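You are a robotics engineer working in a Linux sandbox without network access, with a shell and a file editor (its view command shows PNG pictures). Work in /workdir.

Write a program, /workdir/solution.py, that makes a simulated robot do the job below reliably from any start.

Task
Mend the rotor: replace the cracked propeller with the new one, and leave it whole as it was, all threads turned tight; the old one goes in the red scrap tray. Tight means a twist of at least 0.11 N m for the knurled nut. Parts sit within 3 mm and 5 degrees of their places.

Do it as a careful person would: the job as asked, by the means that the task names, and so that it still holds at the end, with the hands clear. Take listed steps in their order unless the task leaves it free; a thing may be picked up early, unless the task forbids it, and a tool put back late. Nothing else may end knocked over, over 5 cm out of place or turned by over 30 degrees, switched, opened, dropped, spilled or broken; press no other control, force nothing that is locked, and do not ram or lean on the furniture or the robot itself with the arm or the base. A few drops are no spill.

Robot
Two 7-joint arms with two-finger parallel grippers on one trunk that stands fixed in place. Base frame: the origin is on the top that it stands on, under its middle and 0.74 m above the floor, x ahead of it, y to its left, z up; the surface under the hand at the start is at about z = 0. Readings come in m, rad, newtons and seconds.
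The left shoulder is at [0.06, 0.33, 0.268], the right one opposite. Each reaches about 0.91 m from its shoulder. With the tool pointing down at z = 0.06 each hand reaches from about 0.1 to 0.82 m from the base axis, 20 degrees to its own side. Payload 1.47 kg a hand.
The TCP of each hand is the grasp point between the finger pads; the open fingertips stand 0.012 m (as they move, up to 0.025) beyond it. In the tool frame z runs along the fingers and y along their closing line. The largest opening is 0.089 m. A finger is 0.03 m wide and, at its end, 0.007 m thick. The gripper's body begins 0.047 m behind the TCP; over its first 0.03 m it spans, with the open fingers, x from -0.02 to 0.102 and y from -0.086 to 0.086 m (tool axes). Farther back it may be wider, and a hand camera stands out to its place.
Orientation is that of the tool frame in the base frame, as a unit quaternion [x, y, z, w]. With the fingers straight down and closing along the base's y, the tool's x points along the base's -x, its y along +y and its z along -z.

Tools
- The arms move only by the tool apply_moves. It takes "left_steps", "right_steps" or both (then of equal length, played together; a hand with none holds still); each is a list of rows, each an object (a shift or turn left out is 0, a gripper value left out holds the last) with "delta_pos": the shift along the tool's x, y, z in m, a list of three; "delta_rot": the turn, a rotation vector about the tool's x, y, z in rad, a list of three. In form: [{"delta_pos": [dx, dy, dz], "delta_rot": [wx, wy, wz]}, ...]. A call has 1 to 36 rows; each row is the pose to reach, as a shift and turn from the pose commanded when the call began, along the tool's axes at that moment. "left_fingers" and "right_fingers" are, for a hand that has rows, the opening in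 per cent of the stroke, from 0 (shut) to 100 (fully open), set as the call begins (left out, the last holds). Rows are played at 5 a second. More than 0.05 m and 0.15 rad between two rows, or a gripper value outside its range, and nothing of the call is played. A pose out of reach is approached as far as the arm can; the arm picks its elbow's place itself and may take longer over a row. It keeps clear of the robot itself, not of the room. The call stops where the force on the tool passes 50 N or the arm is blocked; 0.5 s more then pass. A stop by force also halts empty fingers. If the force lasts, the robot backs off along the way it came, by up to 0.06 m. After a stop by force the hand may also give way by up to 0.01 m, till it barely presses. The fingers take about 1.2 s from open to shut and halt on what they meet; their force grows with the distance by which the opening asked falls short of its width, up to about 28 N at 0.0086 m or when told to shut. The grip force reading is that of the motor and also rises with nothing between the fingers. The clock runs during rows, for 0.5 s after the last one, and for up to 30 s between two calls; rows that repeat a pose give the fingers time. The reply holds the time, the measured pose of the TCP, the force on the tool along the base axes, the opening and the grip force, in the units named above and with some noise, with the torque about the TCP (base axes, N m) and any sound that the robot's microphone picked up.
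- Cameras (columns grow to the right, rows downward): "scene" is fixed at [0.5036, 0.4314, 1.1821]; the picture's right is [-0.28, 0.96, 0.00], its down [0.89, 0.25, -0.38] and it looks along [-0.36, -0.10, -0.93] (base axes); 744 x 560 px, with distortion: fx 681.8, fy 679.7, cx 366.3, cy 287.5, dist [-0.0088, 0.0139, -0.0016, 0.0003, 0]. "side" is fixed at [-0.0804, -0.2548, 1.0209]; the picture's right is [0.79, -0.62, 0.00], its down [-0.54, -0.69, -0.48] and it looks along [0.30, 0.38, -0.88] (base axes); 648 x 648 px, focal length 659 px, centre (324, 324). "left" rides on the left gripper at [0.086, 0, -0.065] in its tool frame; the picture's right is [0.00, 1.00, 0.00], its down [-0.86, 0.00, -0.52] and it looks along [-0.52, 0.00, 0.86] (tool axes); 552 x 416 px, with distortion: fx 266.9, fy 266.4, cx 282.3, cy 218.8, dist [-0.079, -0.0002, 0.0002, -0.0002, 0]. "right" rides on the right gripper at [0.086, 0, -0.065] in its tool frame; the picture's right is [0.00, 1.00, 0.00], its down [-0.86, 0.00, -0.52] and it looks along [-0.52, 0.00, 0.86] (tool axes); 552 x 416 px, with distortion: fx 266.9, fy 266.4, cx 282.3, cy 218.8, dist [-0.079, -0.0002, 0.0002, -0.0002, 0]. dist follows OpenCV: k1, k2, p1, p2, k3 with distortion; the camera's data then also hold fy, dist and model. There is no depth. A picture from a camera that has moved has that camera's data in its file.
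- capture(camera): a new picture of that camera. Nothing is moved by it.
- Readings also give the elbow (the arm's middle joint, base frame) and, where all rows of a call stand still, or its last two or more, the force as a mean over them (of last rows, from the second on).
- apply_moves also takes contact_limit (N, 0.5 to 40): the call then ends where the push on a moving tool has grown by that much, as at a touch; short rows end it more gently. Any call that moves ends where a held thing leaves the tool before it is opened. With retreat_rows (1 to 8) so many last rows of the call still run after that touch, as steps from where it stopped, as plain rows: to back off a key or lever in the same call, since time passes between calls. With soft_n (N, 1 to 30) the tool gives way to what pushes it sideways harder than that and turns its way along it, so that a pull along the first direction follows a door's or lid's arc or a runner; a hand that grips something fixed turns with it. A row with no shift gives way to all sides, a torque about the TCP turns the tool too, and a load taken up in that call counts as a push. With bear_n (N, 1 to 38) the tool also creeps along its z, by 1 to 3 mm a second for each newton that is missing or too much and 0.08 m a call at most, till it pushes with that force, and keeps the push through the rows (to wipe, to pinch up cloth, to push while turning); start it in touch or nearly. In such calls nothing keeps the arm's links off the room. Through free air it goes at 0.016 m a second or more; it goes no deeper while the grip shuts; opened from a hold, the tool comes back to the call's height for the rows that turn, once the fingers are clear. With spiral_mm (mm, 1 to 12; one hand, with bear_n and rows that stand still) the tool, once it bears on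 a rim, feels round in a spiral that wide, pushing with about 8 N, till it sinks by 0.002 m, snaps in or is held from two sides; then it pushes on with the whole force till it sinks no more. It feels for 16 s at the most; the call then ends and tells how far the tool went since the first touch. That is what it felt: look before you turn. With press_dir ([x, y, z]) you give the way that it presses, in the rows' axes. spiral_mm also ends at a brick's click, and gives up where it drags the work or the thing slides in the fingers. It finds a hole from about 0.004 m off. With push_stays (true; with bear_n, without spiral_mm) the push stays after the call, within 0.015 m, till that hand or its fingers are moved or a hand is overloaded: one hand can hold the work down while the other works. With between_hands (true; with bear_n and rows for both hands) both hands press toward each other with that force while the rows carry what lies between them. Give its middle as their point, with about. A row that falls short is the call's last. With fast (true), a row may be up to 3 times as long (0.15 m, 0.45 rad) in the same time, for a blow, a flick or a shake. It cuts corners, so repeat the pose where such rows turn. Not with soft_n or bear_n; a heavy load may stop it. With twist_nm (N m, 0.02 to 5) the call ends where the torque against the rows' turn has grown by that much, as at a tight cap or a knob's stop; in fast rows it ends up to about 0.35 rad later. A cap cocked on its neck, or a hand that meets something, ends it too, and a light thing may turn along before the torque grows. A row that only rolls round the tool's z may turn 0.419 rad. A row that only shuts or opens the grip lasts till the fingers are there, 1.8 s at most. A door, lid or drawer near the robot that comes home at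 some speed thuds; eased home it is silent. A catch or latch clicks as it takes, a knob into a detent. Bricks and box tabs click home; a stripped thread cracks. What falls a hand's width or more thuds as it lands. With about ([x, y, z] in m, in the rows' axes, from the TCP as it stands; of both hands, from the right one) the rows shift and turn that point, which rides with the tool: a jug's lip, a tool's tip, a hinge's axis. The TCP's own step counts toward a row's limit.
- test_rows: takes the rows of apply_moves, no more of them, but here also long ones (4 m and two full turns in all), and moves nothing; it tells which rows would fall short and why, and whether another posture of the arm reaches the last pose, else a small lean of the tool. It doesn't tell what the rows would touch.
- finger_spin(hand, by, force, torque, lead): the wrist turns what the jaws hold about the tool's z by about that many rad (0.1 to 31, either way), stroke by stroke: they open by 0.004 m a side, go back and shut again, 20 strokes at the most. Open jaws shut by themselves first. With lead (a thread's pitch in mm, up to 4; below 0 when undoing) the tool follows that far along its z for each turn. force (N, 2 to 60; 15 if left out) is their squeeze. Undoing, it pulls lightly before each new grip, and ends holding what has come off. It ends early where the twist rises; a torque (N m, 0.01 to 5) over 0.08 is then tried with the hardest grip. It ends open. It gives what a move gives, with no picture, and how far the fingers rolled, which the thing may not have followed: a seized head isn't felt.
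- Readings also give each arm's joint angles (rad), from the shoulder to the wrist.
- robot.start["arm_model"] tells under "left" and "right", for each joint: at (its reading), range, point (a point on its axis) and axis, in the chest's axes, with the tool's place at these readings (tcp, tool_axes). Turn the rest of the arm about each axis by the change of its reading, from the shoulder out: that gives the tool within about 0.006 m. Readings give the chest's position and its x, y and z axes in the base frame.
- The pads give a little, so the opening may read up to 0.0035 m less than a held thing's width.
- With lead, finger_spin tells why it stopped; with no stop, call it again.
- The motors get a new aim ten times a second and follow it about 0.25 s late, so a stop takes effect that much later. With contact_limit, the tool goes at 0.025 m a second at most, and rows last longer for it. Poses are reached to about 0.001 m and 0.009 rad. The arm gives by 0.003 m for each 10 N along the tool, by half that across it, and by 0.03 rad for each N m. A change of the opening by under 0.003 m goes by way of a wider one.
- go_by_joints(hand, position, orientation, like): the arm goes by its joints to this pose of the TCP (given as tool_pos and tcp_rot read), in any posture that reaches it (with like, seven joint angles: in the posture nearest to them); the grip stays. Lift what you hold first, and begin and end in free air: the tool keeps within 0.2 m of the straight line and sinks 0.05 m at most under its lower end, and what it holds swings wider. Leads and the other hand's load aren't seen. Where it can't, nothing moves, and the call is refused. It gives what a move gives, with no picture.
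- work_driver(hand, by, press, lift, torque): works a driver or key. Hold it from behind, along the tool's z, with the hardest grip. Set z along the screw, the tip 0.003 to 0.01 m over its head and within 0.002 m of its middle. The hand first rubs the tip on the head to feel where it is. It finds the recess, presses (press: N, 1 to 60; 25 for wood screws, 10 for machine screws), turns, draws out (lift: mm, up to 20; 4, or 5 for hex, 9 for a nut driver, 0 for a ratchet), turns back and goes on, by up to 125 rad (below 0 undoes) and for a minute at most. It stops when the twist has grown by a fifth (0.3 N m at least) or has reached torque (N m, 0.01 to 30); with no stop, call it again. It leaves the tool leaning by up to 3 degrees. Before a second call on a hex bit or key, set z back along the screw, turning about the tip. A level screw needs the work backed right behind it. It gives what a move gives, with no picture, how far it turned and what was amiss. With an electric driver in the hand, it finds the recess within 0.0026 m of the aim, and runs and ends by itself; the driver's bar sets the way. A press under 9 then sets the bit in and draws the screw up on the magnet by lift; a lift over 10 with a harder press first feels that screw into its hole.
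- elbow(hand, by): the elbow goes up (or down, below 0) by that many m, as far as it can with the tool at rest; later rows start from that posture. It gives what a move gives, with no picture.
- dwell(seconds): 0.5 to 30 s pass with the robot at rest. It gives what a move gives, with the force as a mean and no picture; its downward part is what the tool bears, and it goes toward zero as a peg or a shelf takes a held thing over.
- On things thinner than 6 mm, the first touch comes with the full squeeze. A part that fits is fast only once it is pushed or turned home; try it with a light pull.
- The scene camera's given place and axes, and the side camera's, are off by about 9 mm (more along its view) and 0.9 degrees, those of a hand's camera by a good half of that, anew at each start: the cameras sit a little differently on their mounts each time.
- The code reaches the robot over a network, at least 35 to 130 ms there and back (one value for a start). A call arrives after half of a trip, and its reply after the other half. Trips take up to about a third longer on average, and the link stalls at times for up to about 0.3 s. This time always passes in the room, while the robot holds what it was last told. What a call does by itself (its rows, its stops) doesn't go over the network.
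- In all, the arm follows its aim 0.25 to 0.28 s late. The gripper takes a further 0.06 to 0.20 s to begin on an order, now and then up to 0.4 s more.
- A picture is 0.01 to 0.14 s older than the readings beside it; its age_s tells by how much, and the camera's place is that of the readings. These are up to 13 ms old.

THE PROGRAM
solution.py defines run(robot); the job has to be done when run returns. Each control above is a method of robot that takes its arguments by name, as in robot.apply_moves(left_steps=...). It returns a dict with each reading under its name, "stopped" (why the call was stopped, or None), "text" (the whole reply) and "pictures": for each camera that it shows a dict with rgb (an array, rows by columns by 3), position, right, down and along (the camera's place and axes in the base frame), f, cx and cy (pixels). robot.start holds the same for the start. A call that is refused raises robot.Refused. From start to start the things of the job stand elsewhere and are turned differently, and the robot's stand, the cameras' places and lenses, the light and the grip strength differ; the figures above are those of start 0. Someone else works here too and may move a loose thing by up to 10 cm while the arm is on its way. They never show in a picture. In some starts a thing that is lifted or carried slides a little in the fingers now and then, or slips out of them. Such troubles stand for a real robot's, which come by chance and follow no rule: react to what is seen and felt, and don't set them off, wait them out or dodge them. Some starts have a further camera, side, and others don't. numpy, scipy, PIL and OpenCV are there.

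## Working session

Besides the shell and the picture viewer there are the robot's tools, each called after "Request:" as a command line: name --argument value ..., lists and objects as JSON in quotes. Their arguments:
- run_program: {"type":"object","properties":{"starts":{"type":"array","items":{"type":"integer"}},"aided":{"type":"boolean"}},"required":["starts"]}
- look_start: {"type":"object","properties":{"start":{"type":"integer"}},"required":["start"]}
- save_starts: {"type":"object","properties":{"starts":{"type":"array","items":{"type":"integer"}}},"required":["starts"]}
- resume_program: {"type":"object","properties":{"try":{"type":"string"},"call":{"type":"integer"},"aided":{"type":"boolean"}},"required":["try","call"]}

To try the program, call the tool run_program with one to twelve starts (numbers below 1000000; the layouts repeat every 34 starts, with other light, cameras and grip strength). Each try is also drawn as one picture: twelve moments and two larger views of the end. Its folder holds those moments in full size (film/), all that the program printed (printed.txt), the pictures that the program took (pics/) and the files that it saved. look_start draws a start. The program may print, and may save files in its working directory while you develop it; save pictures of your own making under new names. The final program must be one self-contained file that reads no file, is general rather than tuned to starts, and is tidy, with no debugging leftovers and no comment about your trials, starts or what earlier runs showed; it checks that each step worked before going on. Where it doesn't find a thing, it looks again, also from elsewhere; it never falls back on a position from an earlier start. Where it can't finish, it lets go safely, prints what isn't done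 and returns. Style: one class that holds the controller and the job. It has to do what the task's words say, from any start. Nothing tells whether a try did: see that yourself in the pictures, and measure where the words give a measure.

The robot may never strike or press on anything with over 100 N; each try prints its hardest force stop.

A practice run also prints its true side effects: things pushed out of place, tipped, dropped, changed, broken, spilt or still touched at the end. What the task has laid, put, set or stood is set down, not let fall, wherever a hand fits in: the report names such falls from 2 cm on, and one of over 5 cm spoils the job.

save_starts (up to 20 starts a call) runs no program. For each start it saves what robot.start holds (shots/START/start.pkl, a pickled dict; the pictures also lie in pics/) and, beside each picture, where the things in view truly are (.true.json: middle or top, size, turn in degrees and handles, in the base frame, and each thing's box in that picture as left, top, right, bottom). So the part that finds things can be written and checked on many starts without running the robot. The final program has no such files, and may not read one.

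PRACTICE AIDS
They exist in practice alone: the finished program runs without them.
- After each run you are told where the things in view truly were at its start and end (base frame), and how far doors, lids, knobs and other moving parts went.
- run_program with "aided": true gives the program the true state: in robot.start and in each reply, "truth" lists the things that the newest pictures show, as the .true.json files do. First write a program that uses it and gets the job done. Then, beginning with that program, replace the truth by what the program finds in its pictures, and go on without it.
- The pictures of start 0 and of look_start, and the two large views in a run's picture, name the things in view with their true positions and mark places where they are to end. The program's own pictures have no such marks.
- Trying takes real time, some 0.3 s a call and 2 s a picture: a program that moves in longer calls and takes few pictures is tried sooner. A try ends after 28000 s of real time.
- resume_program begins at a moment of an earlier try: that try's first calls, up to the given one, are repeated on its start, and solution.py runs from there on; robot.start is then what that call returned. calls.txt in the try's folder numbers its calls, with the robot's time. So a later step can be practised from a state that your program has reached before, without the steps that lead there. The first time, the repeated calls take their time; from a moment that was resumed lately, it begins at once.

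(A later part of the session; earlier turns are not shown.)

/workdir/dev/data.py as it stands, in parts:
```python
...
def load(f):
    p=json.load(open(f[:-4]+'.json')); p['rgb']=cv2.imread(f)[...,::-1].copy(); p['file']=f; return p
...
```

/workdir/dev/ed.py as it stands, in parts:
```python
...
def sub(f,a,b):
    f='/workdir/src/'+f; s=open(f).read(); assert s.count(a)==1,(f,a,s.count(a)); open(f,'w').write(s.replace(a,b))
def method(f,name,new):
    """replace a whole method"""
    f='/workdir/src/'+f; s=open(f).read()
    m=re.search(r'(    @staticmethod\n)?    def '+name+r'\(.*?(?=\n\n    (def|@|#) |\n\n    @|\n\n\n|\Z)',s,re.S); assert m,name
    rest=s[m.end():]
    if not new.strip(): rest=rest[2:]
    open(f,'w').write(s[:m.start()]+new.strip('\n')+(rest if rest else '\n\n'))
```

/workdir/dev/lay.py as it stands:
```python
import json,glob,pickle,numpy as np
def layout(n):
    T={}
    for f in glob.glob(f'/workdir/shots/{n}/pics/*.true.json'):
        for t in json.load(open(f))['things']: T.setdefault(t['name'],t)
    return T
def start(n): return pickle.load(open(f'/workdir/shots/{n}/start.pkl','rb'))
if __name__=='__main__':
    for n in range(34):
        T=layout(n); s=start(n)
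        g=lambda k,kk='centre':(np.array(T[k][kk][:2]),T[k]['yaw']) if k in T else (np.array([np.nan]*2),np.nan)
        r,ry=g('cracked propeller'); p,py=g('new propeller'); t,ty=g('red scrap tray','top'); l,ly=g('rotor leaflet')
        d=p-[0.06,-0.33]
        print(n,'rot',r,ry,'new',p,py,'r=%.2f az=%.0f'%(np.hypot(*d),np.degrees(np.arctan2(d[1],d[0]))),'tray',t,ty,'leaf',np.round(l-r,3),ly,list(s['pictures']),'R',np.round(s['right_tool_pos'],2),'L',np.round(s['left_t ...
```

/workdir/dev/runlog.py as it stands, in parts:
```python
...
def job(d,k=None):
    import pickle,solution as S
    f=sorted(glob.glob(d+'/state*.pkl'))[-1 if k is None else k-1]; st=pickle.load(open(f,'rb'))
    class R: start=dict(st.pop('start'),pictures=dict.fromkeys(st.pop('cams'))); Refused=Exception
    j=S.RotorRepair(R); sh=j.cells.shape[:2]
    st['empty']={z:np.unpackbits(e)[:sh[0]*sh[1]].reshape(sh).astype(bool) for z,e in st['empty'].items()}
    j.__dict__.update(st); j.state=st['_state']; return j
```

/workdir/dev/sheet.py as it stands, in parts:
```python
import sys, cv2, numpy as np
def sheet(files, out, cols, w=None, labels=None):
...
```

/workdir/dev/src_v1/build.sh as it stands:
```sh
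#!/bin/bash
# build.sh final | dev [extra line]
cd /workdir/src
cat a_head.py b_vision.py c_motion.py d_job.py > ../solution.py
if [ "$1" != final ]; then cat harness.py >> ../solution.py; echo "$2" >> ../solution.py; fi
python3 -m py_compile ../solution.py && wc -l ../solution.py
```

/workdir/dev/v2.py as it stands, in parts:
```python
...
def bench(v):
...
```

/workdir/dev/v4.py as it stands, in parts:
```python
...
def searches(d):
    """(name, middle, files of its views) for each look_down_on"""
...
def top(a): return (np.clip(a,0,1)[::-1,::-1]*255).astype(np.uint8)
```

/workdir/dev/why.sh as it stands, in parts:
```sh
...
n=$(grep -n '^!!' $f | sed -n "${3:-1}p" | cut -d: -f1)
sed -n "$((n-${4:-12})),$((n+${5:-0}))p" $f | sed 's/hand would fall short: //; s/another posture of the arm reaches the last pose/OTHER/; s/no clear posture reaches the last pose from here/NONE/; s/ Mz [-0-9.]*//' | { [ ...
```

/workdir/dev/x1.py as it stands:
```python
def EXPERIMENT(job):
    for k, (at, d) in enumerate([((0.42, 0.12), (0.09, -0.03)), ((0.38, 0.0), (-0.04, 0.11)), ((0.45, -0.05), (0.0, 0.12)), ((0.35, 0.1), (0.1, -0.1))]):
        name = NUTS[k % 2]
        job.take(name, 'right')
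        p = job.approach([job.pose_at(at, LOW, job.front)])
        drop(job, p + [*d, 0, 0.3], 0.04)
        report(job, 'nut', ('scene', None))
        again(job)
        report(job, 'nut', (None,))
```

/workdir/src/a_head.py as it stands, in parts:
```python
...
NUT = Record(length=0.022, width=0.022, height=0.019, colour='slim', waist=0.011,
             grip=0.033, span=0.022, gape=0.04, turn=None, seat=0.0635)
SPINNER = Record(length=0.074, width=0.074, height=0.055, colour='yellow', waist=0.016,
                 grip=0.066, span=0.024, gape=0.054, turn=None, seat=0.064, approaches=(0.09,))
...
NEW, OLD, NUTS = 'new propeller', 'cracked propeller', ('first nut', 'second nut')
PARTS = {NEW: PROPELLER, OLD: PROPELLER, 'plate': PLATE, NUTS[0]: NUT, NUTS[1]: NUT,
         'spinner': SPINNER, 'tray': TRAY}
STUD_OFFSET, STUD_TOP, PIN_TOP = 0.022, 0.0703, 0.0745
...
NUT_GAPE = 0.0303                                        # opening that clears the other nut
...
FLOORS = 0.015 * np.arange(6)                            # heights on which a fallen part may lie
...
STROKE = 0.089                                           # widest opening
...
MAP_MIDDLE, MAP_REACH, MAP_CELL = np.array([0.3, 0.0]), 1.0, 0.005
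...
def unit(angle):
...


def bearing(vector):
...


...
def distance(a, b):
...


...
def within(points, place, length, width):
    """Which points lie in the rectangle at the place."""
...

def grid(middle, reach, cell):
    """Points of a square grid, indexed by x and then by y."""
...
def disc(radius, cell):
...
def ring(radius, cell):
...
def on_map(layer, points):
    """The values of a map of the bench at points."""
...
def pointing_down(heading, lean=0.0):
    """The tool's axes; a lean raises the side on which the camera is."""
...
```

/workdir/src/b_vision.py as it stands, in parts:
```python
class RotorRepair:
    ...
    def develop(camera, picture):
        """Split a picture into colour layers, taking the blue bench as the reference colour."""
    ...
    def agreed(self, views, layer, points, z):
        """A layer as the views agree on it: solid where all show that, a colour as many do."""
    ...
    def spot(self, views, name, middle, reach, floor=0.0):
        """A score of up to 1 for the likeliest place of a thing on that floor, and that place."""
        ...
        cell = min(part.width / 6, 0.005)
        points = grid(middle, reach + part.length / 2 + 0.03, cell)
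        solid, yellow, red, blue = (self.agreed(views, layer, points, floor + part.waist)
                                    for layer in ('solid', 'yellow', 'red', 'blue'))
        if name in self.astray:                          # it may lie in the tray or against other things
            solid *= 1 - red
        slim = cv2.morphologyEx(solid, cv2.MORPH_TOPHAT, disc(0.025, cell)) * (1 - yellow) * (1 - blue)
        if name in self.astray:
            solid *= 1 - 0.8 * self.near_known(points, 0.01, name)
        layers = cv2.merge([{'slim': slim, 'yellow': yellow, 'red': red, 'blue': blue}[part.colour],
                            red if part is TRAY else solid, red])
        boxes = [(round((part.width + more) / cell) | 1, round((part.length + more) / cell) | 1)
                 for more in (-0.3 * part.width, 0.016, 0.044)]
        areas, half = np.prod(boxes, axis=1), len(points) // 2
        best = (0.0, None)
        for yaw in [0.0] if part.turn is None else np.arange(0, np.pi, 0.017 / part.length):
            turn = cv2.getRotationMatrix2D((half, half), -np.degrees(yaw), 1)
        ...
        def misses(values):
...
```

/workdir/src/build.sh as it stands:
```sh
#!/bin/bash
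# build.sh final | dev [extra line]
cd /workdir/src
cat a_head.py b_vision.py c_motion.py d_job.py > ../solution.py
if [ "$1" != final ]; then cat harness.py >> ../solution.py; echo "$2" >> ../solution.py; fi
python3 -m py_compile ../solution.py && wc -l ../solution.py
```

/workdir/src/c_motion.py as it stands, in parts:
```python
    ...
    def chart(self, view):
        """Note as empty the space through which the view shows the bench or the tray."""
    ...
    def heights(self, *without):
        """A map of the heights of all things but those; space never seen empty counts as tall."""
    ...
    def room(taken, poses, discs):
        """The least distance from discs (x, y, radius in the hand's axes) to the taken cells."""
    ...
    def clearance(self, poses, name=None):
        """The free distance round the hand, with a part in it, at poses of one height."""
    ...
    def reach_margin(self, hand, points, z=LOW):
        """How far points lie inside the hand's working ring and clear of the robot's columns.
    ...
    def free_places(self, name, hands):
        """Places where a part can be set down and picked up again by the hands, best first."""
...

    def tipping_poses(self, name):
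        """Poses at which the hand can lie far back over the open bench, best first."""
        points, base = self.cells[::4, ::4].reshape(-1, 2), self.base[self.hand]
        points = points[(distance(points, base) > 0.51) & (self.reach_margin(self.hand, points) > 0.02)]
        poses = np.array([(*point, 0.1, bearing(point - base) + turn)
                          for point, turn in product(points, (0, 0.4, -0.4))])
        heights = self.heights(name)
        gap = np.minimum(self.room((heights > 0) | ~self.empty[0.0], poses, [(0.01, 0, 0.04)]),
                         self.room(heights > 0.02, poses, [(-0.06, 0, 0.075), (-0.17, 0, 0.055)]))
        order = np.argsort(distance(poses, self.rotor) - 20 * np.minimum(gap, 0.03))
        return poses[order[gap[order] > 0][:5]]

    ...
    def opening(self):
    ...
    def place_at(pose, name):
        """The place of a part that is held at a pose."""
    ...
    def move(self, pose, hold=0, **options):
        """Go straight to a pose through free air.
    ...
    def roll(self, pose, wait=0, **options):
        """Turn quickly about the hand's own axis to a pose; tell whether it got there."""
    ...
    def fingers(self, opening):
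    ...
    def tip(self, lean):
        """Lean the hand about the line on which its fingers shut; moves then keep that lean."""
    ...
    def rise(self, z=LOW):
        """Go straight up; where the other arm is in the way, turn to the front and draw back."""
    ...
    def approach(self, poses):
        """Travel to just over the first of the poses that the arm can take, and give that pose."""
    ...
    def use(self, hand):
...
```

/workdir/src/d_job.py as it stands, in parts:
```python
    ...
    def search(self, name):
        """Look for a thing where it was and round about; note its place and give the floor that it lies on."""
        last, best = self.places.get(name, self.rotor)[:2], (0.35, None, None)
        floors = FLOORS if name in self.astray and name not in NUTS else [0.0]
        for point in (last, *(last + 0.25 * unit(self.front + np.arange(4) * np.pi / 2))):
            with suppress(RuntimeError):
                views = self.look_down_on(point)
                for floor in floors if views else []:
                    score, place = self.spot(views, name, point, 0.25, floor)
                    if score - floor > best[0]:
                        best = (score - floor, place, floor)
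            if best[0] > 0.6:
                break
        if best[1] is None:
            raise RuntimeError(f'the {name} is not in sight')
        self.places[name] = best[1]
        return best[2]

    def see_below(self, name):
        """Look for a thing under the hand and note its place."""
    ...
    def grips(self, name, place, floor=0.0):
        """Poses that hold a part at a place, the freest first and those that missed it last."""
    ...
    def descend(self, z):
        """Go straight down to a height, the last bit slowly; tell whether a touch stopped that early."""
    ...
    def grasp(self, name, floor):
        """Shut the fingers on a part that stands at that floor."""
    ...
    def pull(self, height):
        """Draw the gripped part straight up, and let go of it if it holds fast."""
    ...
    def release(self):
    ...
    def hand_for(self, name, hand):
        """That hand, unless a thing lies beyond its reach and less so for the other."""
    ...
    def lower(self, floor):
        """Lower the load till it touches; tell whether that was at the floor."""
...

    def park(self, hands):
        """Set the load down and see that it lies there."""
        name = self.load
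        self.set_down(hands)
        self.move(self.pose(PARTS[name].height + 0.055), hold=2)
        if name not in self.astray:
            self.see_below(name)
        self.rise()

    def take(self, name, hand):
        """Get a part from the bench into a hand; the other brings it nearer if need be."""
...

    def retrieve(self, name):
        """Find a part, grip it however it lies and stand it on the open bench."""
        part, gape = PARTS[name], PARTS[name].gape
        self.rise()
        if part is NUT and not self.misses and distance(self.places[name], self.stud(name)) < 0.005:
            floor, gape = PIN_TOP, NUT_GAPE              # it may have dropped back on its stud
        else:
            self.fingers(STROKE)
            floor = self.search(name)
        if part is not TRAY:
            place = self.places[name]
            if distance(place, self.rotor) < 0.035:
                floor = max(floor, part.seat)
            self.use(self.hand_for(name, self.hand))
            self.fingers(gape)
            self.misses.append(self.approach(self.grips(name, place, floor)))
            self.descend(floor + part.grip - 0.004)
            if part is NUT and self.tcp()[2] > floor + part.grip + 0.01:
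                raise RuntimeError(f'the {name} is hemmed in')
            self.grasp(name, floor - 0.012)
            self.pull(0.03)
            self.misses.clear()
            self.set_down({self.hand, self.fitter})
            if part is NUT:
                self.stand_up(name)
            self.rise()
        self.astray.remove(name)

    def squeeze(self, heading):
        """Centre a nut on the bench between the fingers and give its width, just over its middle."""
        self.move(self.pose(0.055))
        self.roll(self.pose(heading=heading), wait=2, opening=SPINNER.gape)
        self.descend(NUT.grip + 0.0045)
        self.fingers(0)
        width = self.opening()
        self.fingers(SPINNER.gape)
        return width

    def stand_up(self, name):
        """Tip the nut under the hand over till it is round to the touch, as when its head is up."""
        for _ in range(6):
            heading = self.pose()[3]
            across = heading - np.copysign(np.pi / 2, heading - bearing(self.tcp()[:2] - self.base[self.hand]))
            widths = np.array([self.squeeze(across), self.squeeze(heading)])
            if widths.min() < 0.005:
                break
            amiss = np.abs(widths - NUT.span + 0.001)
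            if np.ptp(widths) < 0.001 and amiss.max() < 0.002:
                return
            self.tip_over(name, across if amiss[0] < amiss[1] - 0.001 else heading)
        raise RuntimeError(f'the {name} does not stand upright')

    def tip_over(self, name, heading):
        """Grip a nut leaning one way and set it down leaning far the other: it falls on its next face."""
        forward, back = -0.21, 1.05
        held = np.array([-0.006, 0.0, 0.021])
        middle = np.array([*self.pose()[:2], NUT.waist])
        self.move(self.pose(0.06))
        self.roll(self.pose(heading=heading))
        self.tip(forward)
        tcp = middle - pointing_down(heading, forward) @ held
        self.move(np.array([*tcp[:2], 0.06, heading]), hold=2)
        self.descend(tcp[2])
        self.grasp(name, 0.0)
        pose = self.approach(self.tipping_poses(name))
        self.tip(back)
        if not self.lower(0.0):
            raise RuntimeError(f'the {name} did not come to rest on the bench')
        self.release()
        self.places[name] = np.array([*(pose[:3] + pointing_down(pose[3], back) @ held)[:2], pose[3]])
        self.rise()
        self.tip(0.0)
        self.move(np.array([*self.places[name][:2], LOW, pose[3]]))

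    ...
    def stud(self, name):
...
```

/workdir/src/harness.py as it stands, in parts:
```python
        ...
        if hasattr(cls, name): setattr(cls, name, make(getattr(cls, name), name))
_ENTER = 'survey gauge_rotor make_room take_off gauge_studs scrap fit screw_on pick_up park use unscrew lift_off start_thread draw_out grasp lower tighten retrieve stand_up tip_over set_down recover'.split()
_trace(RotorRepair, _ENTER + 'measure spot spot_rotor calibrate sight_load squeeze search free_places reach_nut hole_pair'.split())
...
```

```bash
cd /workdir; cat > /tmp/p6.py <<'E'
import sys; sys.path.insert(0,'/workdir/dev')
from ed import sub, method
A,B,C,D='a_head.py','b_vision.py','c_motion.py','d_job.py'
method(B,'spot_nut','''
    def spot_nut(self, views, name, middle, reach):
        """A nut is a small grey blob that two views or more show and that is no part of a long thing."""
        cell = 0.002
        points = grid(middle, reach + 0.03, cell)
        bars = [within(grid((0, 0), 0.04, cell), np.array([0, 0, yaw]), 0.08, 0.01).astype(np.uint8)
                for yaw in np.arange(12) * np.pi / 12]
        small, grey = 0, 1
        for view in views:
            solid, yellow, red, blue = (self.agreed([view], layer, points, NUT.waist)
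                                        for layer in ('solid', 'yellow', 'red', 'blue'))
            solid *= 1 - red
            small += np.min([cv2.morphologyEx(solid, cv2.MORPH_TOPHAT, bar) for bar in bars], axis=0)
            grey *= solid * (1 - yellow * blue)
        score = cv2.blur(grey * np.minimum(small / 2, 1), (7, 7))
        for place, radius in [(self.places.get(other), 0.018) for other in NUTS if other != name]:
            if place is not None:
                score[distance(points, place) < radius] = 0
        for miss in self.misses:
            score[distance(points, miss) < 0.02] *= 0.9
        self.dbg = score
        peak = np.unravel_index(np.argmax(score * (distance(points, middle) < reach)), score.shape)
        return float(score[peak]), np.array([*points[peak], self.front])
''')
E
python3 /tmp/p6.py; src/build.sh final; cat > dev/v5.py <<'E'
from v4 import *
from sheet import sheet
import time
j=job('/workdir/runs/040_start8',7); ims=[]
for name,mid,fs in searches('/workdir/runs/045_start8')[:6]:
    j.astray={name}; j.misses=[]
    vs=[j.develop('right',load(f)) for f in fs]
    for v in vs: j.chart(v)
    out=[]; t=time.time()
    for k in range(4):
        s,p=j.spot(vs,name,mid,0.25); out.append((round(s,2),p[:2].round(3).tolist())); j.misses+=[p]*30
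        if k==0: ims.append(cv2.merge([top(j.agreed(vs,'solid',S.grid(mid,0.28,0.002),0.011))//2,top(j.dbg),top(j.dbg)]))
    print(out,time.time()-t)
sheet(ims,'/tmp/a.png',3,w=480)
E
python3 dev/v5.py
```

```text
1325 ../solution.py
[(1.0, [0.454, 0.114]), (0.54, [0.378, 0.29]), (0.34, [0.354, 0.192]), (0.32, [0.364, 0.13])] 1.1438767910003662
[(0.75, [0.39, 0.166]), (0.75, [0.23, 0.334]), (0.74, [0.23, 0.31]), (0.74, [0.338, 0.14])] 1.1181552410125732
[(0.68, [0.382, 0.017]), (0.31, [0.356, 0.129]), (0.29, [0.364, 0.191]), (0.21, [0.384, 0.183])] 1.1324021816253662
[(0.68, [0.351, 0.13]), (0.68, [0.391, 0.156]), (0.68, [0.367, 0.19]), (0.67, [0.333, 0.146])] 1.5814461708068848
[(0.71, [0.329, 0.158]), (0.66, [0.391, 0.166]), (0.65, [0.247, 0.282]), (0.64, [0.369, 0.19])] 1.601072072982788
[(0.69, [0.329, 0.156]), (0.66, [0.345, 0.134]), (0.65, [0.369, 0.19]), (0.65, [0.391, 0.154])] 1.5996203422546387
```

View /tmp/a.png

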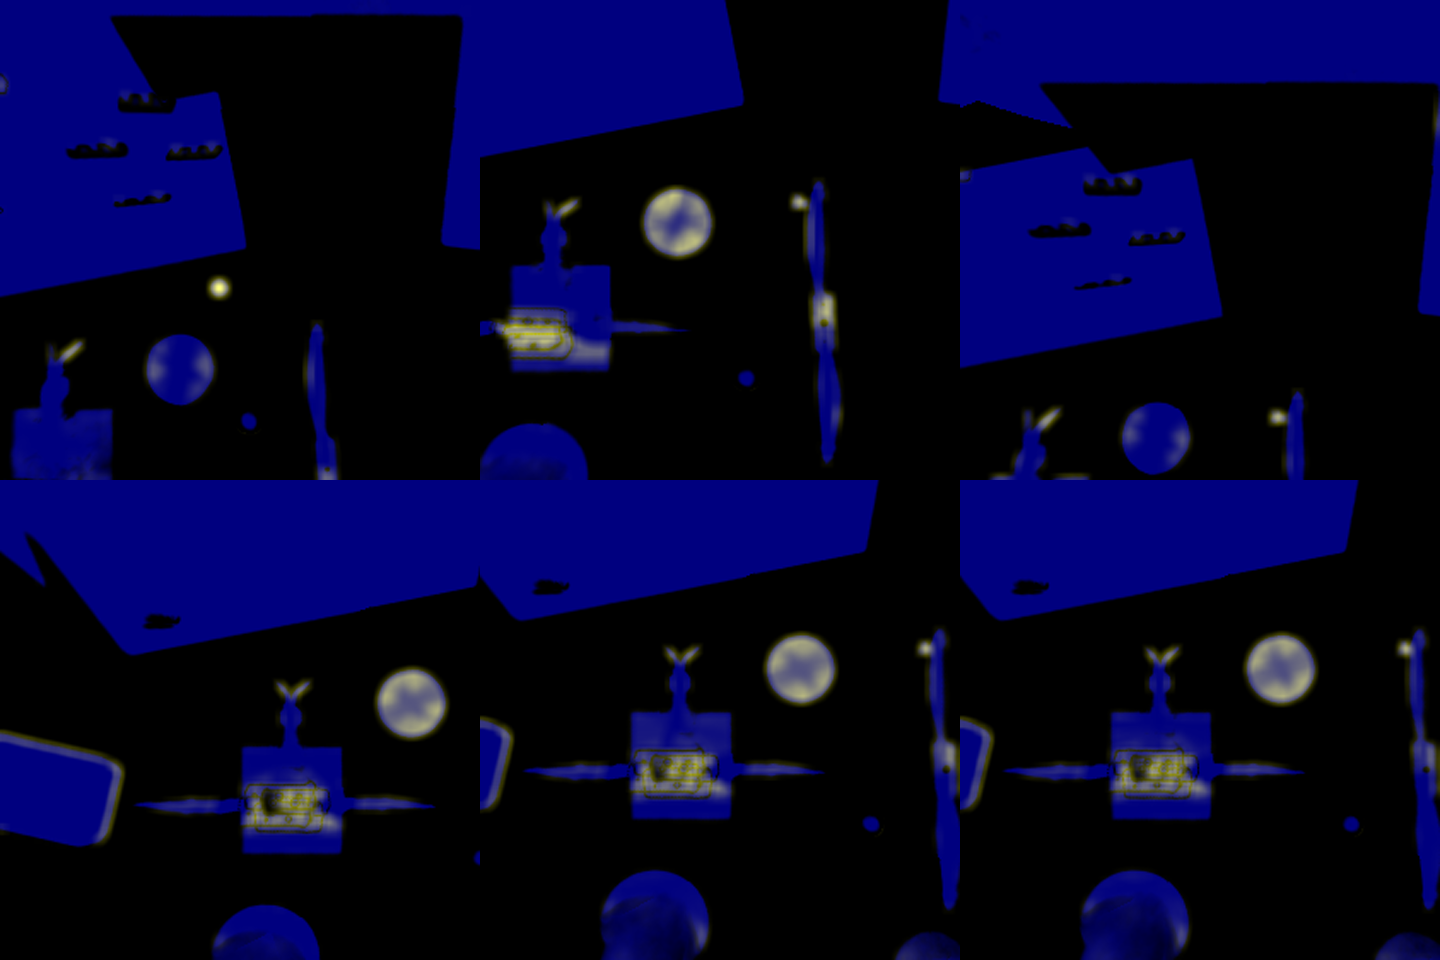

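```bash
cd /workdir; cat > /tmp/p7.py <<'E'
import sys; sys.path.insert(0,'/workdir/dev')
from ed import sub, method
A,B,C,D='a_head.py','b_vision.py','c_motion.py','d_job.py'
method(B,'spot_nut','''
    def spot_nut(self, views, name, middle, reach):
        """A nut is a small blob that two views or more show and that is no part of a long or known thing."""
        cell = 0.002
        points = grid(middle, reach + 0.03, cell)
        bars = [np.uint8(within(grid((0, 0), 0.04, cell), np.array([0, 0, yaw]), 0.08, 0.01))
                for yaw in np.arange(12) * np.pi / 12]
        solids = [self.agreed([view], 'solid', points, NUT.waist) * (1 - self.agreed([view], 'red', points, NUT.waist))
                  for view in views]
        small = sum(np.min([cv2.morphologyEx(solid, cv2.MORPH_TOPHAT, bar) for bar in bars], axis=0)
                    for solid in solids)
        solid, rim = np.min(solids, axis=0), ring(0.024, cell)
        score = cv2.blur(solid * np.minimum(small / 2, 1), (7, 7)) - 0.4 * cv2.filter2D(solid, -1, rim / rim.sum())
        score *= (1 - self.near_known(points, name, OLD, NEW)) * (distance(points, middle) < reach)
        if NEW in self.places:
            score[within(points, self.places[NEW], 0.09, 0.04)] = 0
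        for miss in self.misses:
            score[distance(points, miss) < 0.02] *= 0.9
        peak = np.unravel_index(np.argmax(score), score.shape)
        return float(score[peak]), np.array([*points[peak], self.front])
''')
method(B,'near_known','''
    def near_known(self, points, *without):
        """Which points lie on or just beside a known thing other than those."""
        return on_map(cv2.dilate(np.float32(self.heights(*without) > 0), disc(MAP_CELL, MAP_CELL)), points)
''')
sub(B,"self.near_known(points, 0.01, name)","self.near_known(points, name)")
E
python3 /tmp/p7.py; src/build.sh final; sed -i '/dbg/d; /^sheet(/d' dev/v5.py; python3 dev/v5.py;  dev/exp.sh 040 8 07 dev/x1.py
```

```text
1322 ../solution.py
[(1.0, [0.454, 0.114]), (0.27, [0.292, 0.088]), (0.25, [0.386, 0.276]), (0.07, [0.356, 0.006])] 1.431093454360962
[(0.65, [0.384, 0.018]), (0.19, [0.166, 0.078]), (0.16, [0.384, 0.276]), (0.14, [0.35, 0.002])] 1.4623141288757324
[(0.6, [0.382, 0.017]), (0.04, [0.406, -0.007]), (0.03, [0.382, 0.017]), (0.0, [0.406, -0.007])] 1.4846234321594238
[(0.3, [0.261, 0.502]), (0.24, [0.319, 0.608]), (0.24, [0.309, 0.562]), (0.23, [0.303, 0.542])] 1.4792523384094238
[(0.37, [0.383, 0.018]), (0.24, [0.393, 0.142]), (0.21, [0.261, 0.5]), (0.17, [0.167, 0.076])] 1.479663610458374
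[(0.39, [0.383, 0.018]), (0.25, [0.393, 0.142]), (0.19, [0.261, 0.5]), (0.17, [0.167, 0.076])] 1.4778928756713867
state07_213.pkl
```

Request:
resume_program --try "040_start8" --call 213 --aided true

```text
start 8: the program ran to its end; ended at 1085 s after 441 calls; force stops 0; side effects: none; picture: runs/046_start8/film.png
truly, at the start (base frame, m): new propeller middle [0.243, -0.012, 0.007], turned -175.0 degrees; clamp plate middle [0.245, 0.3, 0.059], turned -90.0 degrees; spinner middle [0.245, 0.3, 0.091], turned -90.0 degrees; cracked propeller middle [0.245, 0.3, 0.049], turned -90.0 degrees; red scrap tray top [0.281, 0.692, 0.004], turned -103.0 degrees; rotor leaflet middle [0.552, 0.308, 0.133], turned -79.0 degrees
truly, at the end (base frame, m): new propeller middle [0.243, -0.015, 0.007], turned -180.0 degrees; clamp plate middle [0.245, 0.3, 0.059], turned -90.0 degrees; knurled nut middle [0.473, 0.05, 0.011], turned 111.0 degrees; knurled nut middle [0.592, 0.029, 0.01], turned 34.0 degrees; spinner middle [0.312, 0.167, 0.028], turned -117.0 degrees; cracked propeller middle [0.245, 0.3, 0.049], turned -90.0 degrees; red scrap tray top [0.281, 0.692, 0.004], turned -103.0 degrees; rotor leaflet middle [0.509, 0.31, 0.133], turned -105.0 degrees; notepad middle [0.64, -0.27, 0.004], turned -96.0 degrees; scrap tray middle [0.281, 0.692, 0.015], turned -103.0 degrees
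nut [([0.451, 0.111, 0.01], -87.0, 0), ([0.301, 0.079, 0.01], -19.0, 0)]
nut [([0.18, 0.079, 0.01], -53.0, 0), ([0.301, 0.079, 0.01], -19.0, 0)]
nut [([0.18, 0.079, 0.01], -53.0, 0), ([0.387, 0.04, 0.01], 91.0, 180)]
nut [([0.18, 0.079, 0.01], -53.0, 0), ([0.592, 0.029, 0.01], 34.0, 0)]
nut [([0.468, -0.091, 0.01], 100.0, 180), ([0.592, 0.029, 0.01], 34.0, 0)]
  setback the first nut does not stand upright
  setback the first nut is hemmed in
  setback the first nut is hemmed in
  setback the first nut is hemmed in
calls 654 sim 1085 real 532 cpu 26
```

```bash
cd /workdir; grep -n '^>>\|= s\|^!!' runs/046_start8/log.txt | grep -v 'use\|lower\|grasp\|= spot' | sed -n '12,75p' | cut -c1-100 | tr '\n' ';' | sed 's/   = //g; s/>> //g'; echo; grep -n 'leaflet' runs/046_start8/log.txt | sed 's/\(^[0-9]*\).*\(rotor leaflet[^;]*\).*/\1 \2/'
```

```text
113:recover;114:retrieve second nut;126:search second nut -> 0.0000;140:set_down {'right'};151:stand_up second nut;158:squeeze -0.0041 -> 0.0129;165:squeeze 1.5667 -> 0.0127;166:tip_over second nut 1.5667;213:squeeze 2.1632 -> 0.0188;220:squeeze 0.5924 -> 0.0202;221:tip_over second nut 0.5924;265:squeeze -0.9784 -> 0.0220;273:squeeze 0.5924 -> 0.0221;277:pick_up first nut right;300:sight_load -> [-0.0006  0.0005];308:recover;309:retrieve first nut;322:search first nut -> 0.0000;334:set_down {'right'};345:stand_up first nut;352:squeeze 1.5673 -> 0.0122;359:squeeze -0.0035 -> 0.0119;360:tip_over first nut -0.0035;406:squeeze 1.9173 -> 0.0191;413:squeeze 0.3465 -> 0.0000;414:!! stand_up: RuntimeError the first nut does not stand upright;415:recover;416:retrieve first nut;431:search first nut -> 0.0000;438:!! retrieve: RuntimeError the first nut is hemmed in;439:recover;440:retrieve first nut;457:search first nut -> 0.0000;468:!! retrieve: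 RuntimeError the first nut is hemmed in;469:recover;470:retrieve first nut;485:search first nut -> 0.0000;496:!! retrieve: RuntimeError the first nut is hemmed in;
7 rotor leaflet [0.552, 0.308, 0.133] -79.0 0
276 rotor leaflet [0.509, 0.293, 0.133] -90.0 0
287 rotor leaflet [0.499, 0.293, 0.133] -92.0 0
306 rotor leaflet [0.494, 0.324, 0.133] -92.0 0
423 rotor leaflet [0.497, 0.309, 0.133] -107.0 0
449 rotor leaflet [0.502, 0.311, 0.133] -106.0 0
```

View /workdir/runs/046_start8/film.png

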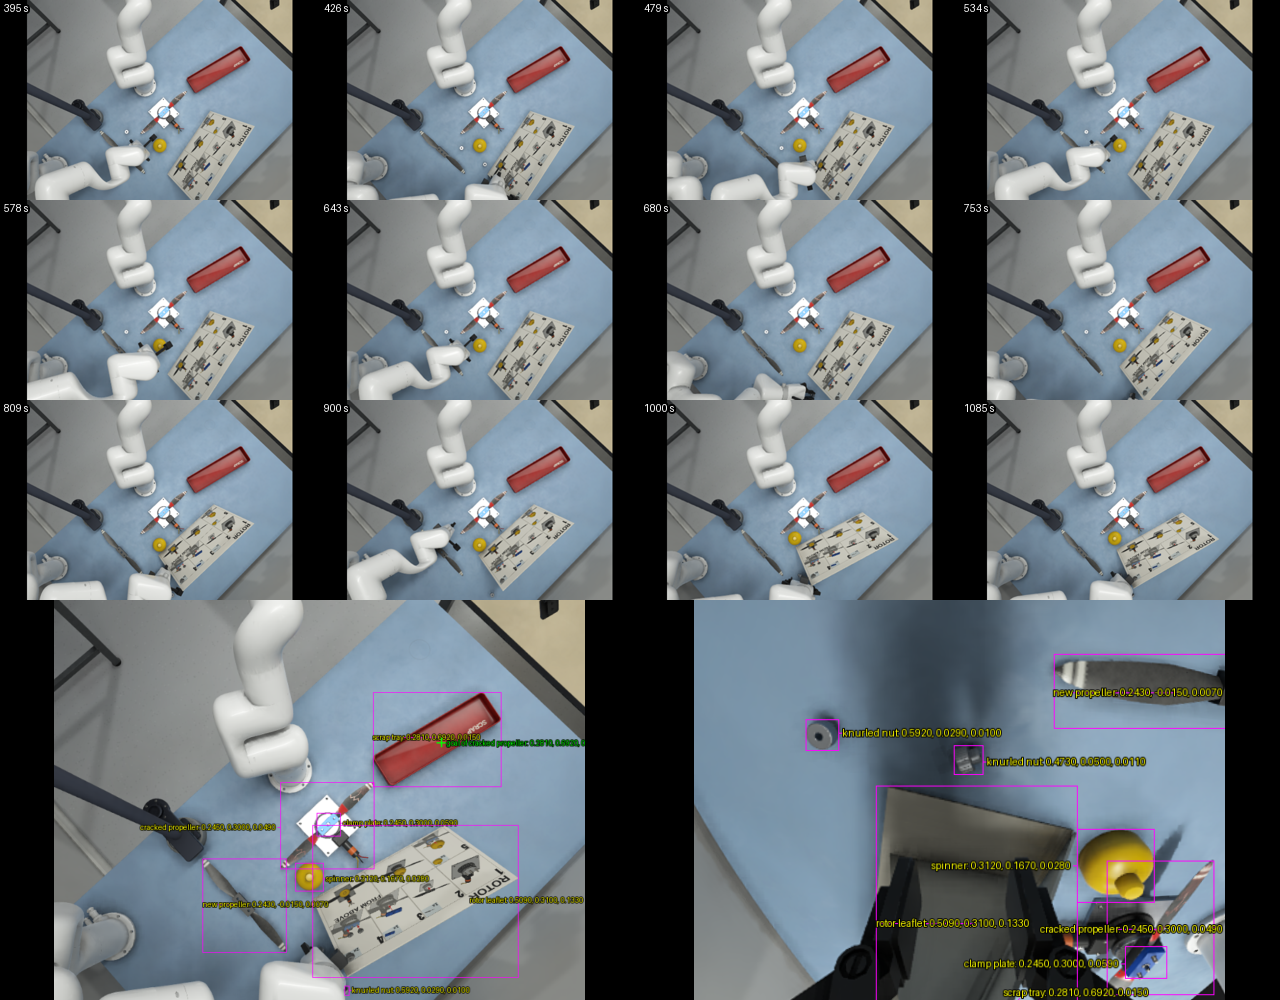

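```bash
cd /workdir; sed -n '360,414p' runs/046_start8/log.txt | grep -v 'n=1  \[' | sed 's/ Mz [-0-9.]*//; s/ *q [-0-9. ]* E [-0-9. ]*$//' | cut -c1-150; src/build.sh final >/dev/null; cat > dev/v6.py <<'E'
from v4 import *
from sheet import sheet
from lay import layout
ims=[]
for d in sorted(glob.glob('/workdir/runs/040_start*'))[:12]:
    j=job(d,7); h=j.heights(); im=cv2.cvtColor(top(np.minimum(h*3+0.25*~j.empty[0.0],1)),cv2.COLOR_GRAY2BGR)
    m=re.search(r'rotor leaflet \[(.*?)\] (\S+)',open(d+'/log.txt').read()); p=np.array(m.group(1).split(','),float); p[2]=np.radians(float(m.group(2)))
    f=glob.glob('/workdir/shots/8/pics/*scene.true.json')[0]; sz=[t for t in json.load(open(f)) if 'leaflet' in t['name']][0]['size'] if isinstance(json.load(open(f)),list) else [t for t in json.load(open(f))['things'] if 'leaflet' in t['name']][0]['size']
    w=top(S.within(j.cells,p,sz[0],sz[1])*1.0); im[cv2.Canny(w,50,100)>0]=(0,0,255); ims.append(im[80:270,50:330])
print(sz); sheet(ims,'/tmp/a.png',4,w=420)
E
python3 dev/v6.py
```

```text
>> tip_over first nut -0.0035
#526 t=899 R n=2  [0.1811, 0.0794, 0.0601] psi -0.2 F [-1.0, -0.1, -0.4] op 0.0534
#529 t=902 R n=3  [0.1897, 0.0796, 0.0609] psi -0.3 F [-0.1, -0.1, 0.0] op 0.0534
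#530 t=903 R n=1 {'cl': 5} [0.1904, 0.0814, 0.0338] psi -0.3 F [-0.5, -0.2, -0.1] op 0.0534
#531 t=904 R n=3 {'cl': 4} [0.1914, 0.0807, 0.0303] psi -0.3 F [-0.1, -0.4, 0.6] op 0.0534
>> grasp first nut 0.0000
#532 t=907 R n=5 {'f': 0.0} [0.1907, 0.0798, 0.0305] psi -0.3 F [-0.5, -0.2, -0.4] op 0.0214
#533 t=908 R n=5  [0.1913, 0.081, 0.1725] psi -0.3 F [-0.7, -0.7, -0.9] op 0.0214
#537 t=912 R n=5  [0.3156, 0.0509, 0.1713] psi 4.7 F [-1.1, -0.1, 0.3] op 0.0214
#538 t=914 R n=5  [0.4395, 0.0196, 0.1709] psi 9.8 F [-0.6, -0.1, -0.1] op 0.0214
#539 t=916 R n=4  [0.4598, 0.0392, 0.1698] psi 19.9 F [0.2, 0.3, 0.7] op 0.0214
>> lower 0.0000
#549 t=928 R n=5 {'cl': 4} [0.4629, 0.0389, 0.0457] psi 19.8 F [0.5, -0.3, -0.9] op 0.0214
#550 t=932 R n=33 {'cl': 3} [0.4615, 0.04, 0.0294] psi 19.8 F [0.1, 0.3, 0.5] op 0.0214 ['row 13: touch']
#551 t=934 R n=5 {'f': 44.94} [0.461, 0.0408, 0.0294] psi 19.8 F [0.8, 0.4, -0.1] op 0.0394
#552 t=935 R n=4  [0.4595, 0.0376, 0.1707] psi 19.7 F [0.5, 0.2, -0.4] op 0.0394
#563 t=944 R n=3  [0.4748, 0.0465, 0.0534] psi 19.9 F [-0.6, -0.4, -0.9] op 0.0394
#564 t=947 R n=8 {'f': 60.67} [0.4743, 0.0454, 0.0531] psi 110.1 F [0.9, -0.5, -1.3] op 0.0535
#565 t=948 R n=1 {'cl': 5} [0.4739, 0.0453, 0.0398] psi 110.0 F [-0.3, 0.5, -0.4] op 0.0535
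#566 t=949 R n=3 {'cl': 4} [0.4742, 0.0449, 0.0369] psi 110.0 F [0.4, 0.7, -0.3] op 0.0535
#567 t=952 R n=5 {'f': 0.0} [0.4739, 0.0451, 0.0369] psi 110.0 F [-0.4, -0.1, 0.7] op 0.0191
#568 t=954 R n=5 {'f': 60.67} [0.4739, 0.0451, 0.0369] psi 110.0 F [1.0, 0.0, 0.4] op 0.0533
   = squeeze 1.9173 -> 0.0191
#570 t=957 R n=8 {'f': 60.67} [0.475, 0.0454, 0.0555] psi 19.7 F [0.1, -0.4, -0.5] op 0.0533
#571 t=958 R n=1 {'cl': 5} [0.4741, 0.0455, 0.043] psi 20.0 F [-0.2, 0.3, -0.1] op 0.0533
#572 t=959 R n=3 {'cl': 4} [0.4745, 0.0461, 0.0382] psi 20.0 F [0.4, 0.7, 1.6] op 0.0533
#573 t=962 R n=5 {'f': 0.0} [0.4764, 0.0479, 0.0454] psi 20.0 F [-1.9, -2.7, 11.0] op 0.0
#574 t=965 R n=5 {'f': 60.67} [0.4764, 0.0479, 0.0454] psi 20.0 F [0.1, 0.2, 0.2] op 0.0542
   = squeeze 0.3465 -> 0.0000
!! stand_up: RuntimeError the first nut does not stand upright
[0.42, 0.193, 0.265]
```

View /tmp/a.png

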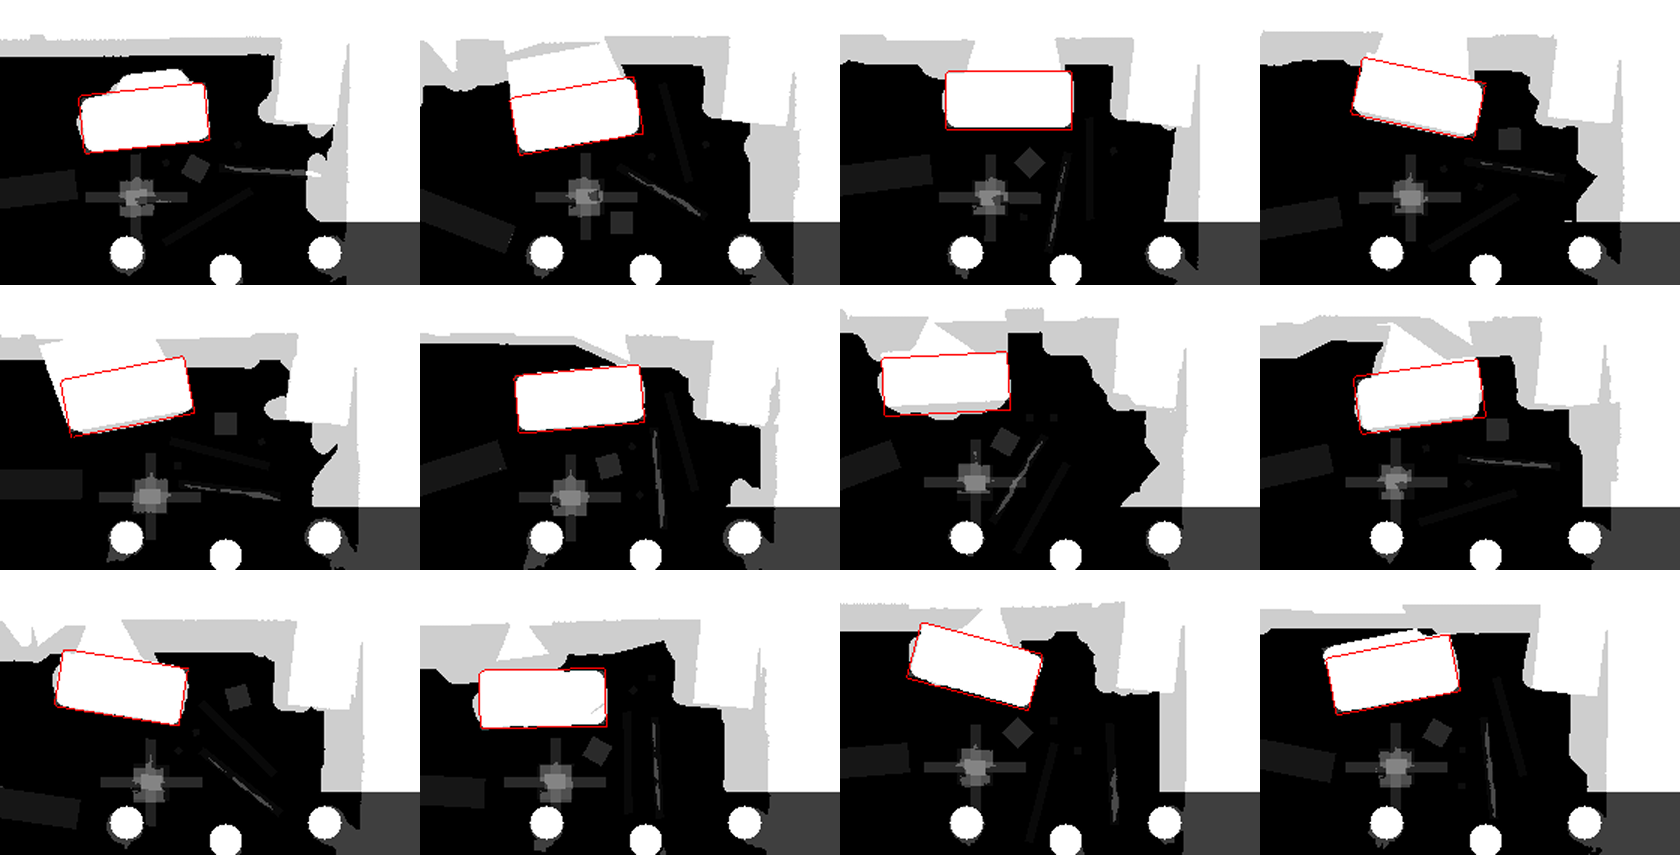

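```bash
cd /workdir; cat > /tmp/p8.py <<'E'
import sys; sys.path.insert(0,'/workdir/dev')
from ed import sub, method
A,B,C,D='a_head.py','b_vision.py','c_motion.py','d_job.py'
method(C,'tipping_poses','''
    def room_to_turn(self, poses, name):
        """The hand's clearance in a quarter turn to the left, and in one to the right."""
        return np.array([np.min([self.clearance(poses + [0, 0, 0, side * turn], name) for turn in (0, 0.8, 1.6)], axis=0)
                         for side in (1, -1)])

    def tipping_poses(self, name):
        """Poses on the open bench at which the hand can turn and can lie far back, best first."""
        points, base = self.cells[::4, ::4].reshape(-1, 2), self.base[self.hand]
        points = points[(distance(points, base) > 0.51) & (self.reach_margin(self.hand, points) > 0.03)]
        poses = np.array([(*point, NUT.grip, bearing(point - base) + turn)
                          for point, turn in product(points, (0, 0.4, -0.4))])
        heights, nuts = self.heights(name), poses + np.pad(0.015 * unit(poses[:, 3]), ((0, 0), (0, 2)))
        gap = np.min([self.room((heights > 0) | ~self.empty[0.0], nuts, [(0, 0, 0.035)]),
                      self.room(heights > 0.02, poses, [(-0.06, 0, 0.075), (-0.17, 0, 0.055)]),
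                      self.room_to_turn(nuts, name).max(axis=0)], axis=0)
        order = np.argsort(distance(poses, self.rotor) - 20 * np.minimum(gap, 0.035))
        self.dbg = gap[order[0]]
        return poses[order[gap[order] > 0][:5]]
''')
method(D,'set_down','''
    def set_down(self, poses, lean=0.0):
        """Set the load down on the bench, at the first of the poses that the arm can take."""
        name, pose = self.load, self.approach(poses)
        self.tip(lean)
        if not self.lower(0.0):
            self.empty[0.0][distance(self.cells, pose) < 0.03] = False
            raise RuntimeError(f'the {name} did not come to rest on the bench')
        self.release()
        self.places[name] = self.place_at(pose, name)
''')
method(D,'park','''
    def park(self, hands):
        """Set the load down on the open bench, within reach of the hands, and see that it lies there."""
        name = self.load
        self.set_down([pose for place in self.free_places(name, hands) for pose in self.grips(name, place)[:2]])
        self.move(self.pose(PARTS[name].height + 0.055), hold=2)
        if name not in self.astray:
            self.see_below(name)
        self.rise()
''')
method(D,'retrieve','''
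    def retrieve(self, name):
        """Find a thing again; a part is gripped however it lies and is stood on the open bench."""
        if name == 'tray':
            self.search(name)
        elif name in NUTS:
            self.grope(name)
            if self.hand != self.fitter:
                self.park(self.base)
                self.use(self.fitter)
                self.grope(name)
            self.stand_up(name)
        else:
            self.grope(name)
            self.park({self.hand, self.fitter})
        self.astray.remove(name)

    def grope(self, name):
        """Look for a part, go down round it as far as a touch allows and lift it."""
        part, gape = PARTS[name], PARTS[name].gape
        self.rise()
        if part is NUT and not self.misses and distance(self.places[name], self.stud(name)) < 0.005:
            floor, gape = PIN_TOP, NUT_GAPE              # it may have dropped back on its stud
        else:
            floor = self.search(name)
        if distance(self.places[name], self.rotor) < 0.035:
            floor = max(floor, part.seat)
        self.use(self.hand_for(name, self.hand))
        self.fingers(gape)
        self.misses.append(self.approach(self.grips(name, self.places[name], floor)))
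        self.descend(floor + part.grip - 0.004)
        if part is NUT and self.tcp()[2] > floor + part.grip + 0.01:
            raise RuntimeError(f'the {name} is hemmed in')
        self.grasp(name, floor - 0.012)
        self.pull(0.03)
        self.misses.clear()
''')
sub(D,'''        floors = FLOORS if name in self.astray and name not in NUTS else [0.0]
''','''        floors = FLOORS if name in self.astray and name not in NUTS else [0.0]
        self.rise()
        self.fingers(STROKE)
''')
method(D,'squeeze','''
    def squeeze(self, heading, z):
        """Centre the nut under the hand between the fingers and give its width."""
        self.move(self.pose(0.055))
        self.roll(self.pose(heading=heading), wait=2, opening=SPINNER.gape)
        self.descend(z)
        self.fingers(0)
        width = self.opening()
        self.fingers(SPINNER.gape)
        return width
''')
method(D,'stand_up','''
    def stand_up(self, name):
        """Set a nut down and tip it over till it is round to the touch and its wide end is up."""
        self.set_down(self.tipping_poses(name))
        for _ in range(6):
            heading = self.pose()[3]
            across = heading + np.pi / 2 * (1, -1)[np.argmax(self.room_to_turn(self.pose(NUT.grip), name))]
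            widths = np.array([self.squeeze(each, NUT.grip - 0.003) for each in (heading, across)])
            if widths.min() < 0.005:
                break
            amiss = np.abs(widths - NUT.span)
            if np.ptp(widths) < 0.001 and amiss.max() < 0.002 and self.squeeze(across, NUT.grip + 0.006) > 0.018:
                return self.rise()
            self.tip_over(name, across if amiss[1] < amiss[0] - 0.001 else heading)
        raise RuntimeError(f'the {name} does not stand upright')
''')
method(D,'tip_over','''
    def tip_over(self, name, heading):
        """Grip a nut leaning one way and set it down leaning far the other: it falls on its next face."""
        first, second = -0.21, 1.05
        held, middle = np.array([-0.006, 0.0, 0.021]), self.pose(NUT.waist)[:3]
        self.move(self.pose(0.06))
        self.roll(self.pose(heading=heading))
        self.tip(first)
        tcp = middle - pointing_down(heading, first) @ held
        self.move(np.array([*tcp[:2], 0.06, heading]), hold=2)
        self.descend(tcp[2])
        self.grasp(name, 0.0)
        self.set_down(self.tipping_poses(name), second)
        self.places[name][:2] += (pointing_down(self.pose()[3], second) @ held)[:2]
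        self.rise()
        self.tip(0.0)
        self.move(np.array([*self.places[name][:2], *self.pose()[2:]]))
''')
E
python3 /tmp/p8.py; sed -i 's/tighten retrieve/tighten grope retrieve/' src/harness.py; src/build.sh final; cat > dev/v7.py <<'E'
from v4 import *
seen=set()
for d in sorted(glob.glob('/workdir/runs/03[4-7]_start*')+glob.glob('/workdir/runs/04[02]_start*'),reverse=True):
    n=int(d.split('start')[-1])%34
    if n in seen or len(glob.glob(d+'/state*'))<13: continue
    seen.add(n); out=[]
    for k in (7,12):
        j=job(d,k); j.hand=j.fitter; p=j.tipping_poses(S.NUTS[0]); out.append('%.0f'%(1000*j.dbg))
    print(n,j.fitter[0],*out,end='; ')
E
python3 dev/v7.py
```

```text
1334 ../solution.py
27 r 27 27; 23 r -3 13; 15 r -1 -1; 9 r 40 36; 32 r -13 8; 31 r -10 11; 30 r 4 41; 28 r 27 27; 25 r -10 -10; 22 r -16 7; 8 r 12 12; 26 r 9 10; 21 r 12 22; 20 r 2 2; 2 r 11 11; 19 r 29 29; 18 r -18 -18; 17 r 9 27; 14 r 7 7; 13 r -18 -18; 12 r -8 17; 11 r -3 7; 6 r 27 34; 4 r -13 -13; 33 r -9 17; 3 r 10 21; 29 r -14 11; 16 r 17 17; 10 r -7 3; 5 r 9 42; 1 r 23 42; 0 r 7 23; 7 r 15 19; 
```

```bash
cd /workdir; cat > dev/v8.py <<'E'
from v4 import *
from sheet import sheet
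from itertools import product
seen=set(); ims=[]
for d in sorted(glob.glob('/workdir/runs/03[4-7]_start*')+glob.glob('/workdir/runs/04[02]_start*'),reverse=True):
    n=int(d.split('start')[-1])%34
    if n in seen or len(glob.glob(d+'/state*'))<13: continue
    seen.add(n); out=[]
    for k in (7,12):
        j=job(d,k); j.hand=j.fitter; name=S.NUTS[0]
        if k==7: j.places.pop(S.OLD,0)
        for rmin,turns in((0.51,(0,.4,-.4)),(0.51,(0,.4,-.4,.8,-.8)),(0.46,(0,.4,-.4,.8,-.8))):
            points, base = j.cells[::4, ::4].reshape(-1, 2), j.base[j.hand]
            points = points[(S.distance(points, base) > rmin) & (j.reach_margin(j.hand, points) > 0.03)]
            poses = np.array([(*point, 0.033, S.bearing(point - base) + turn) for point, turn in product(points, turns)])
            heights, nuts = j.heights(name), poses + np.pad(0.015 * S.unit(poses[:, 3]), ((0, 0), (0, 2)))
            g=np.array([j.room((heights > 0) | ~j.empty[0.0], nuts, [(0, 0, 0.035)]), j.room(heights > 0.02, poses, [(-0.06, 0, 0.075), (-0.17, 0, 0.055)]), j.room_to_turn(nuts, name).max(axis=0)])
            out.append('%.0f'%(1000*g.min(0).max()))
        if k==7 and int(out[0])<8:
            im=cv2.cvtColor(top(np.minimum(heights*3+0.25*~j.empty[0.0]+0.1*(heights>0),1)),cv2.COLOR_GRAY2BGR); im[...,2]=np.maximum(im[...,2],top(0.4*(S.distance(j.cells,base)>0.51)*(j.reach_margin(j.hand,j.cells)>0.03))); ims.append(im[80:270,70:310])
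    if min(map(int,out))<8: print(n,*out,end='; ')
sheet(ims[:8],'/tmp/a.png',4,w=400)
E
python3 dev/v8.py
```

```text
15 -1 7 21 -1 7 21; 32 -10 2 10 8 8 10; 25 -10 -10 -10 -10 -10 -10; 22 7 7 19 7 7 19; 20 2 2 24 2 2 24; 18 -18 -18 -12 -18 -18 -7; 13 -18 -18 -7 -18 -18 8; 11 -3 -0 4 7 7 16; 4 -4 15 29 -4 20 29; 29 -14 -7 5 11 11 20; 10 -7 -7 15 3 3 15; 
```

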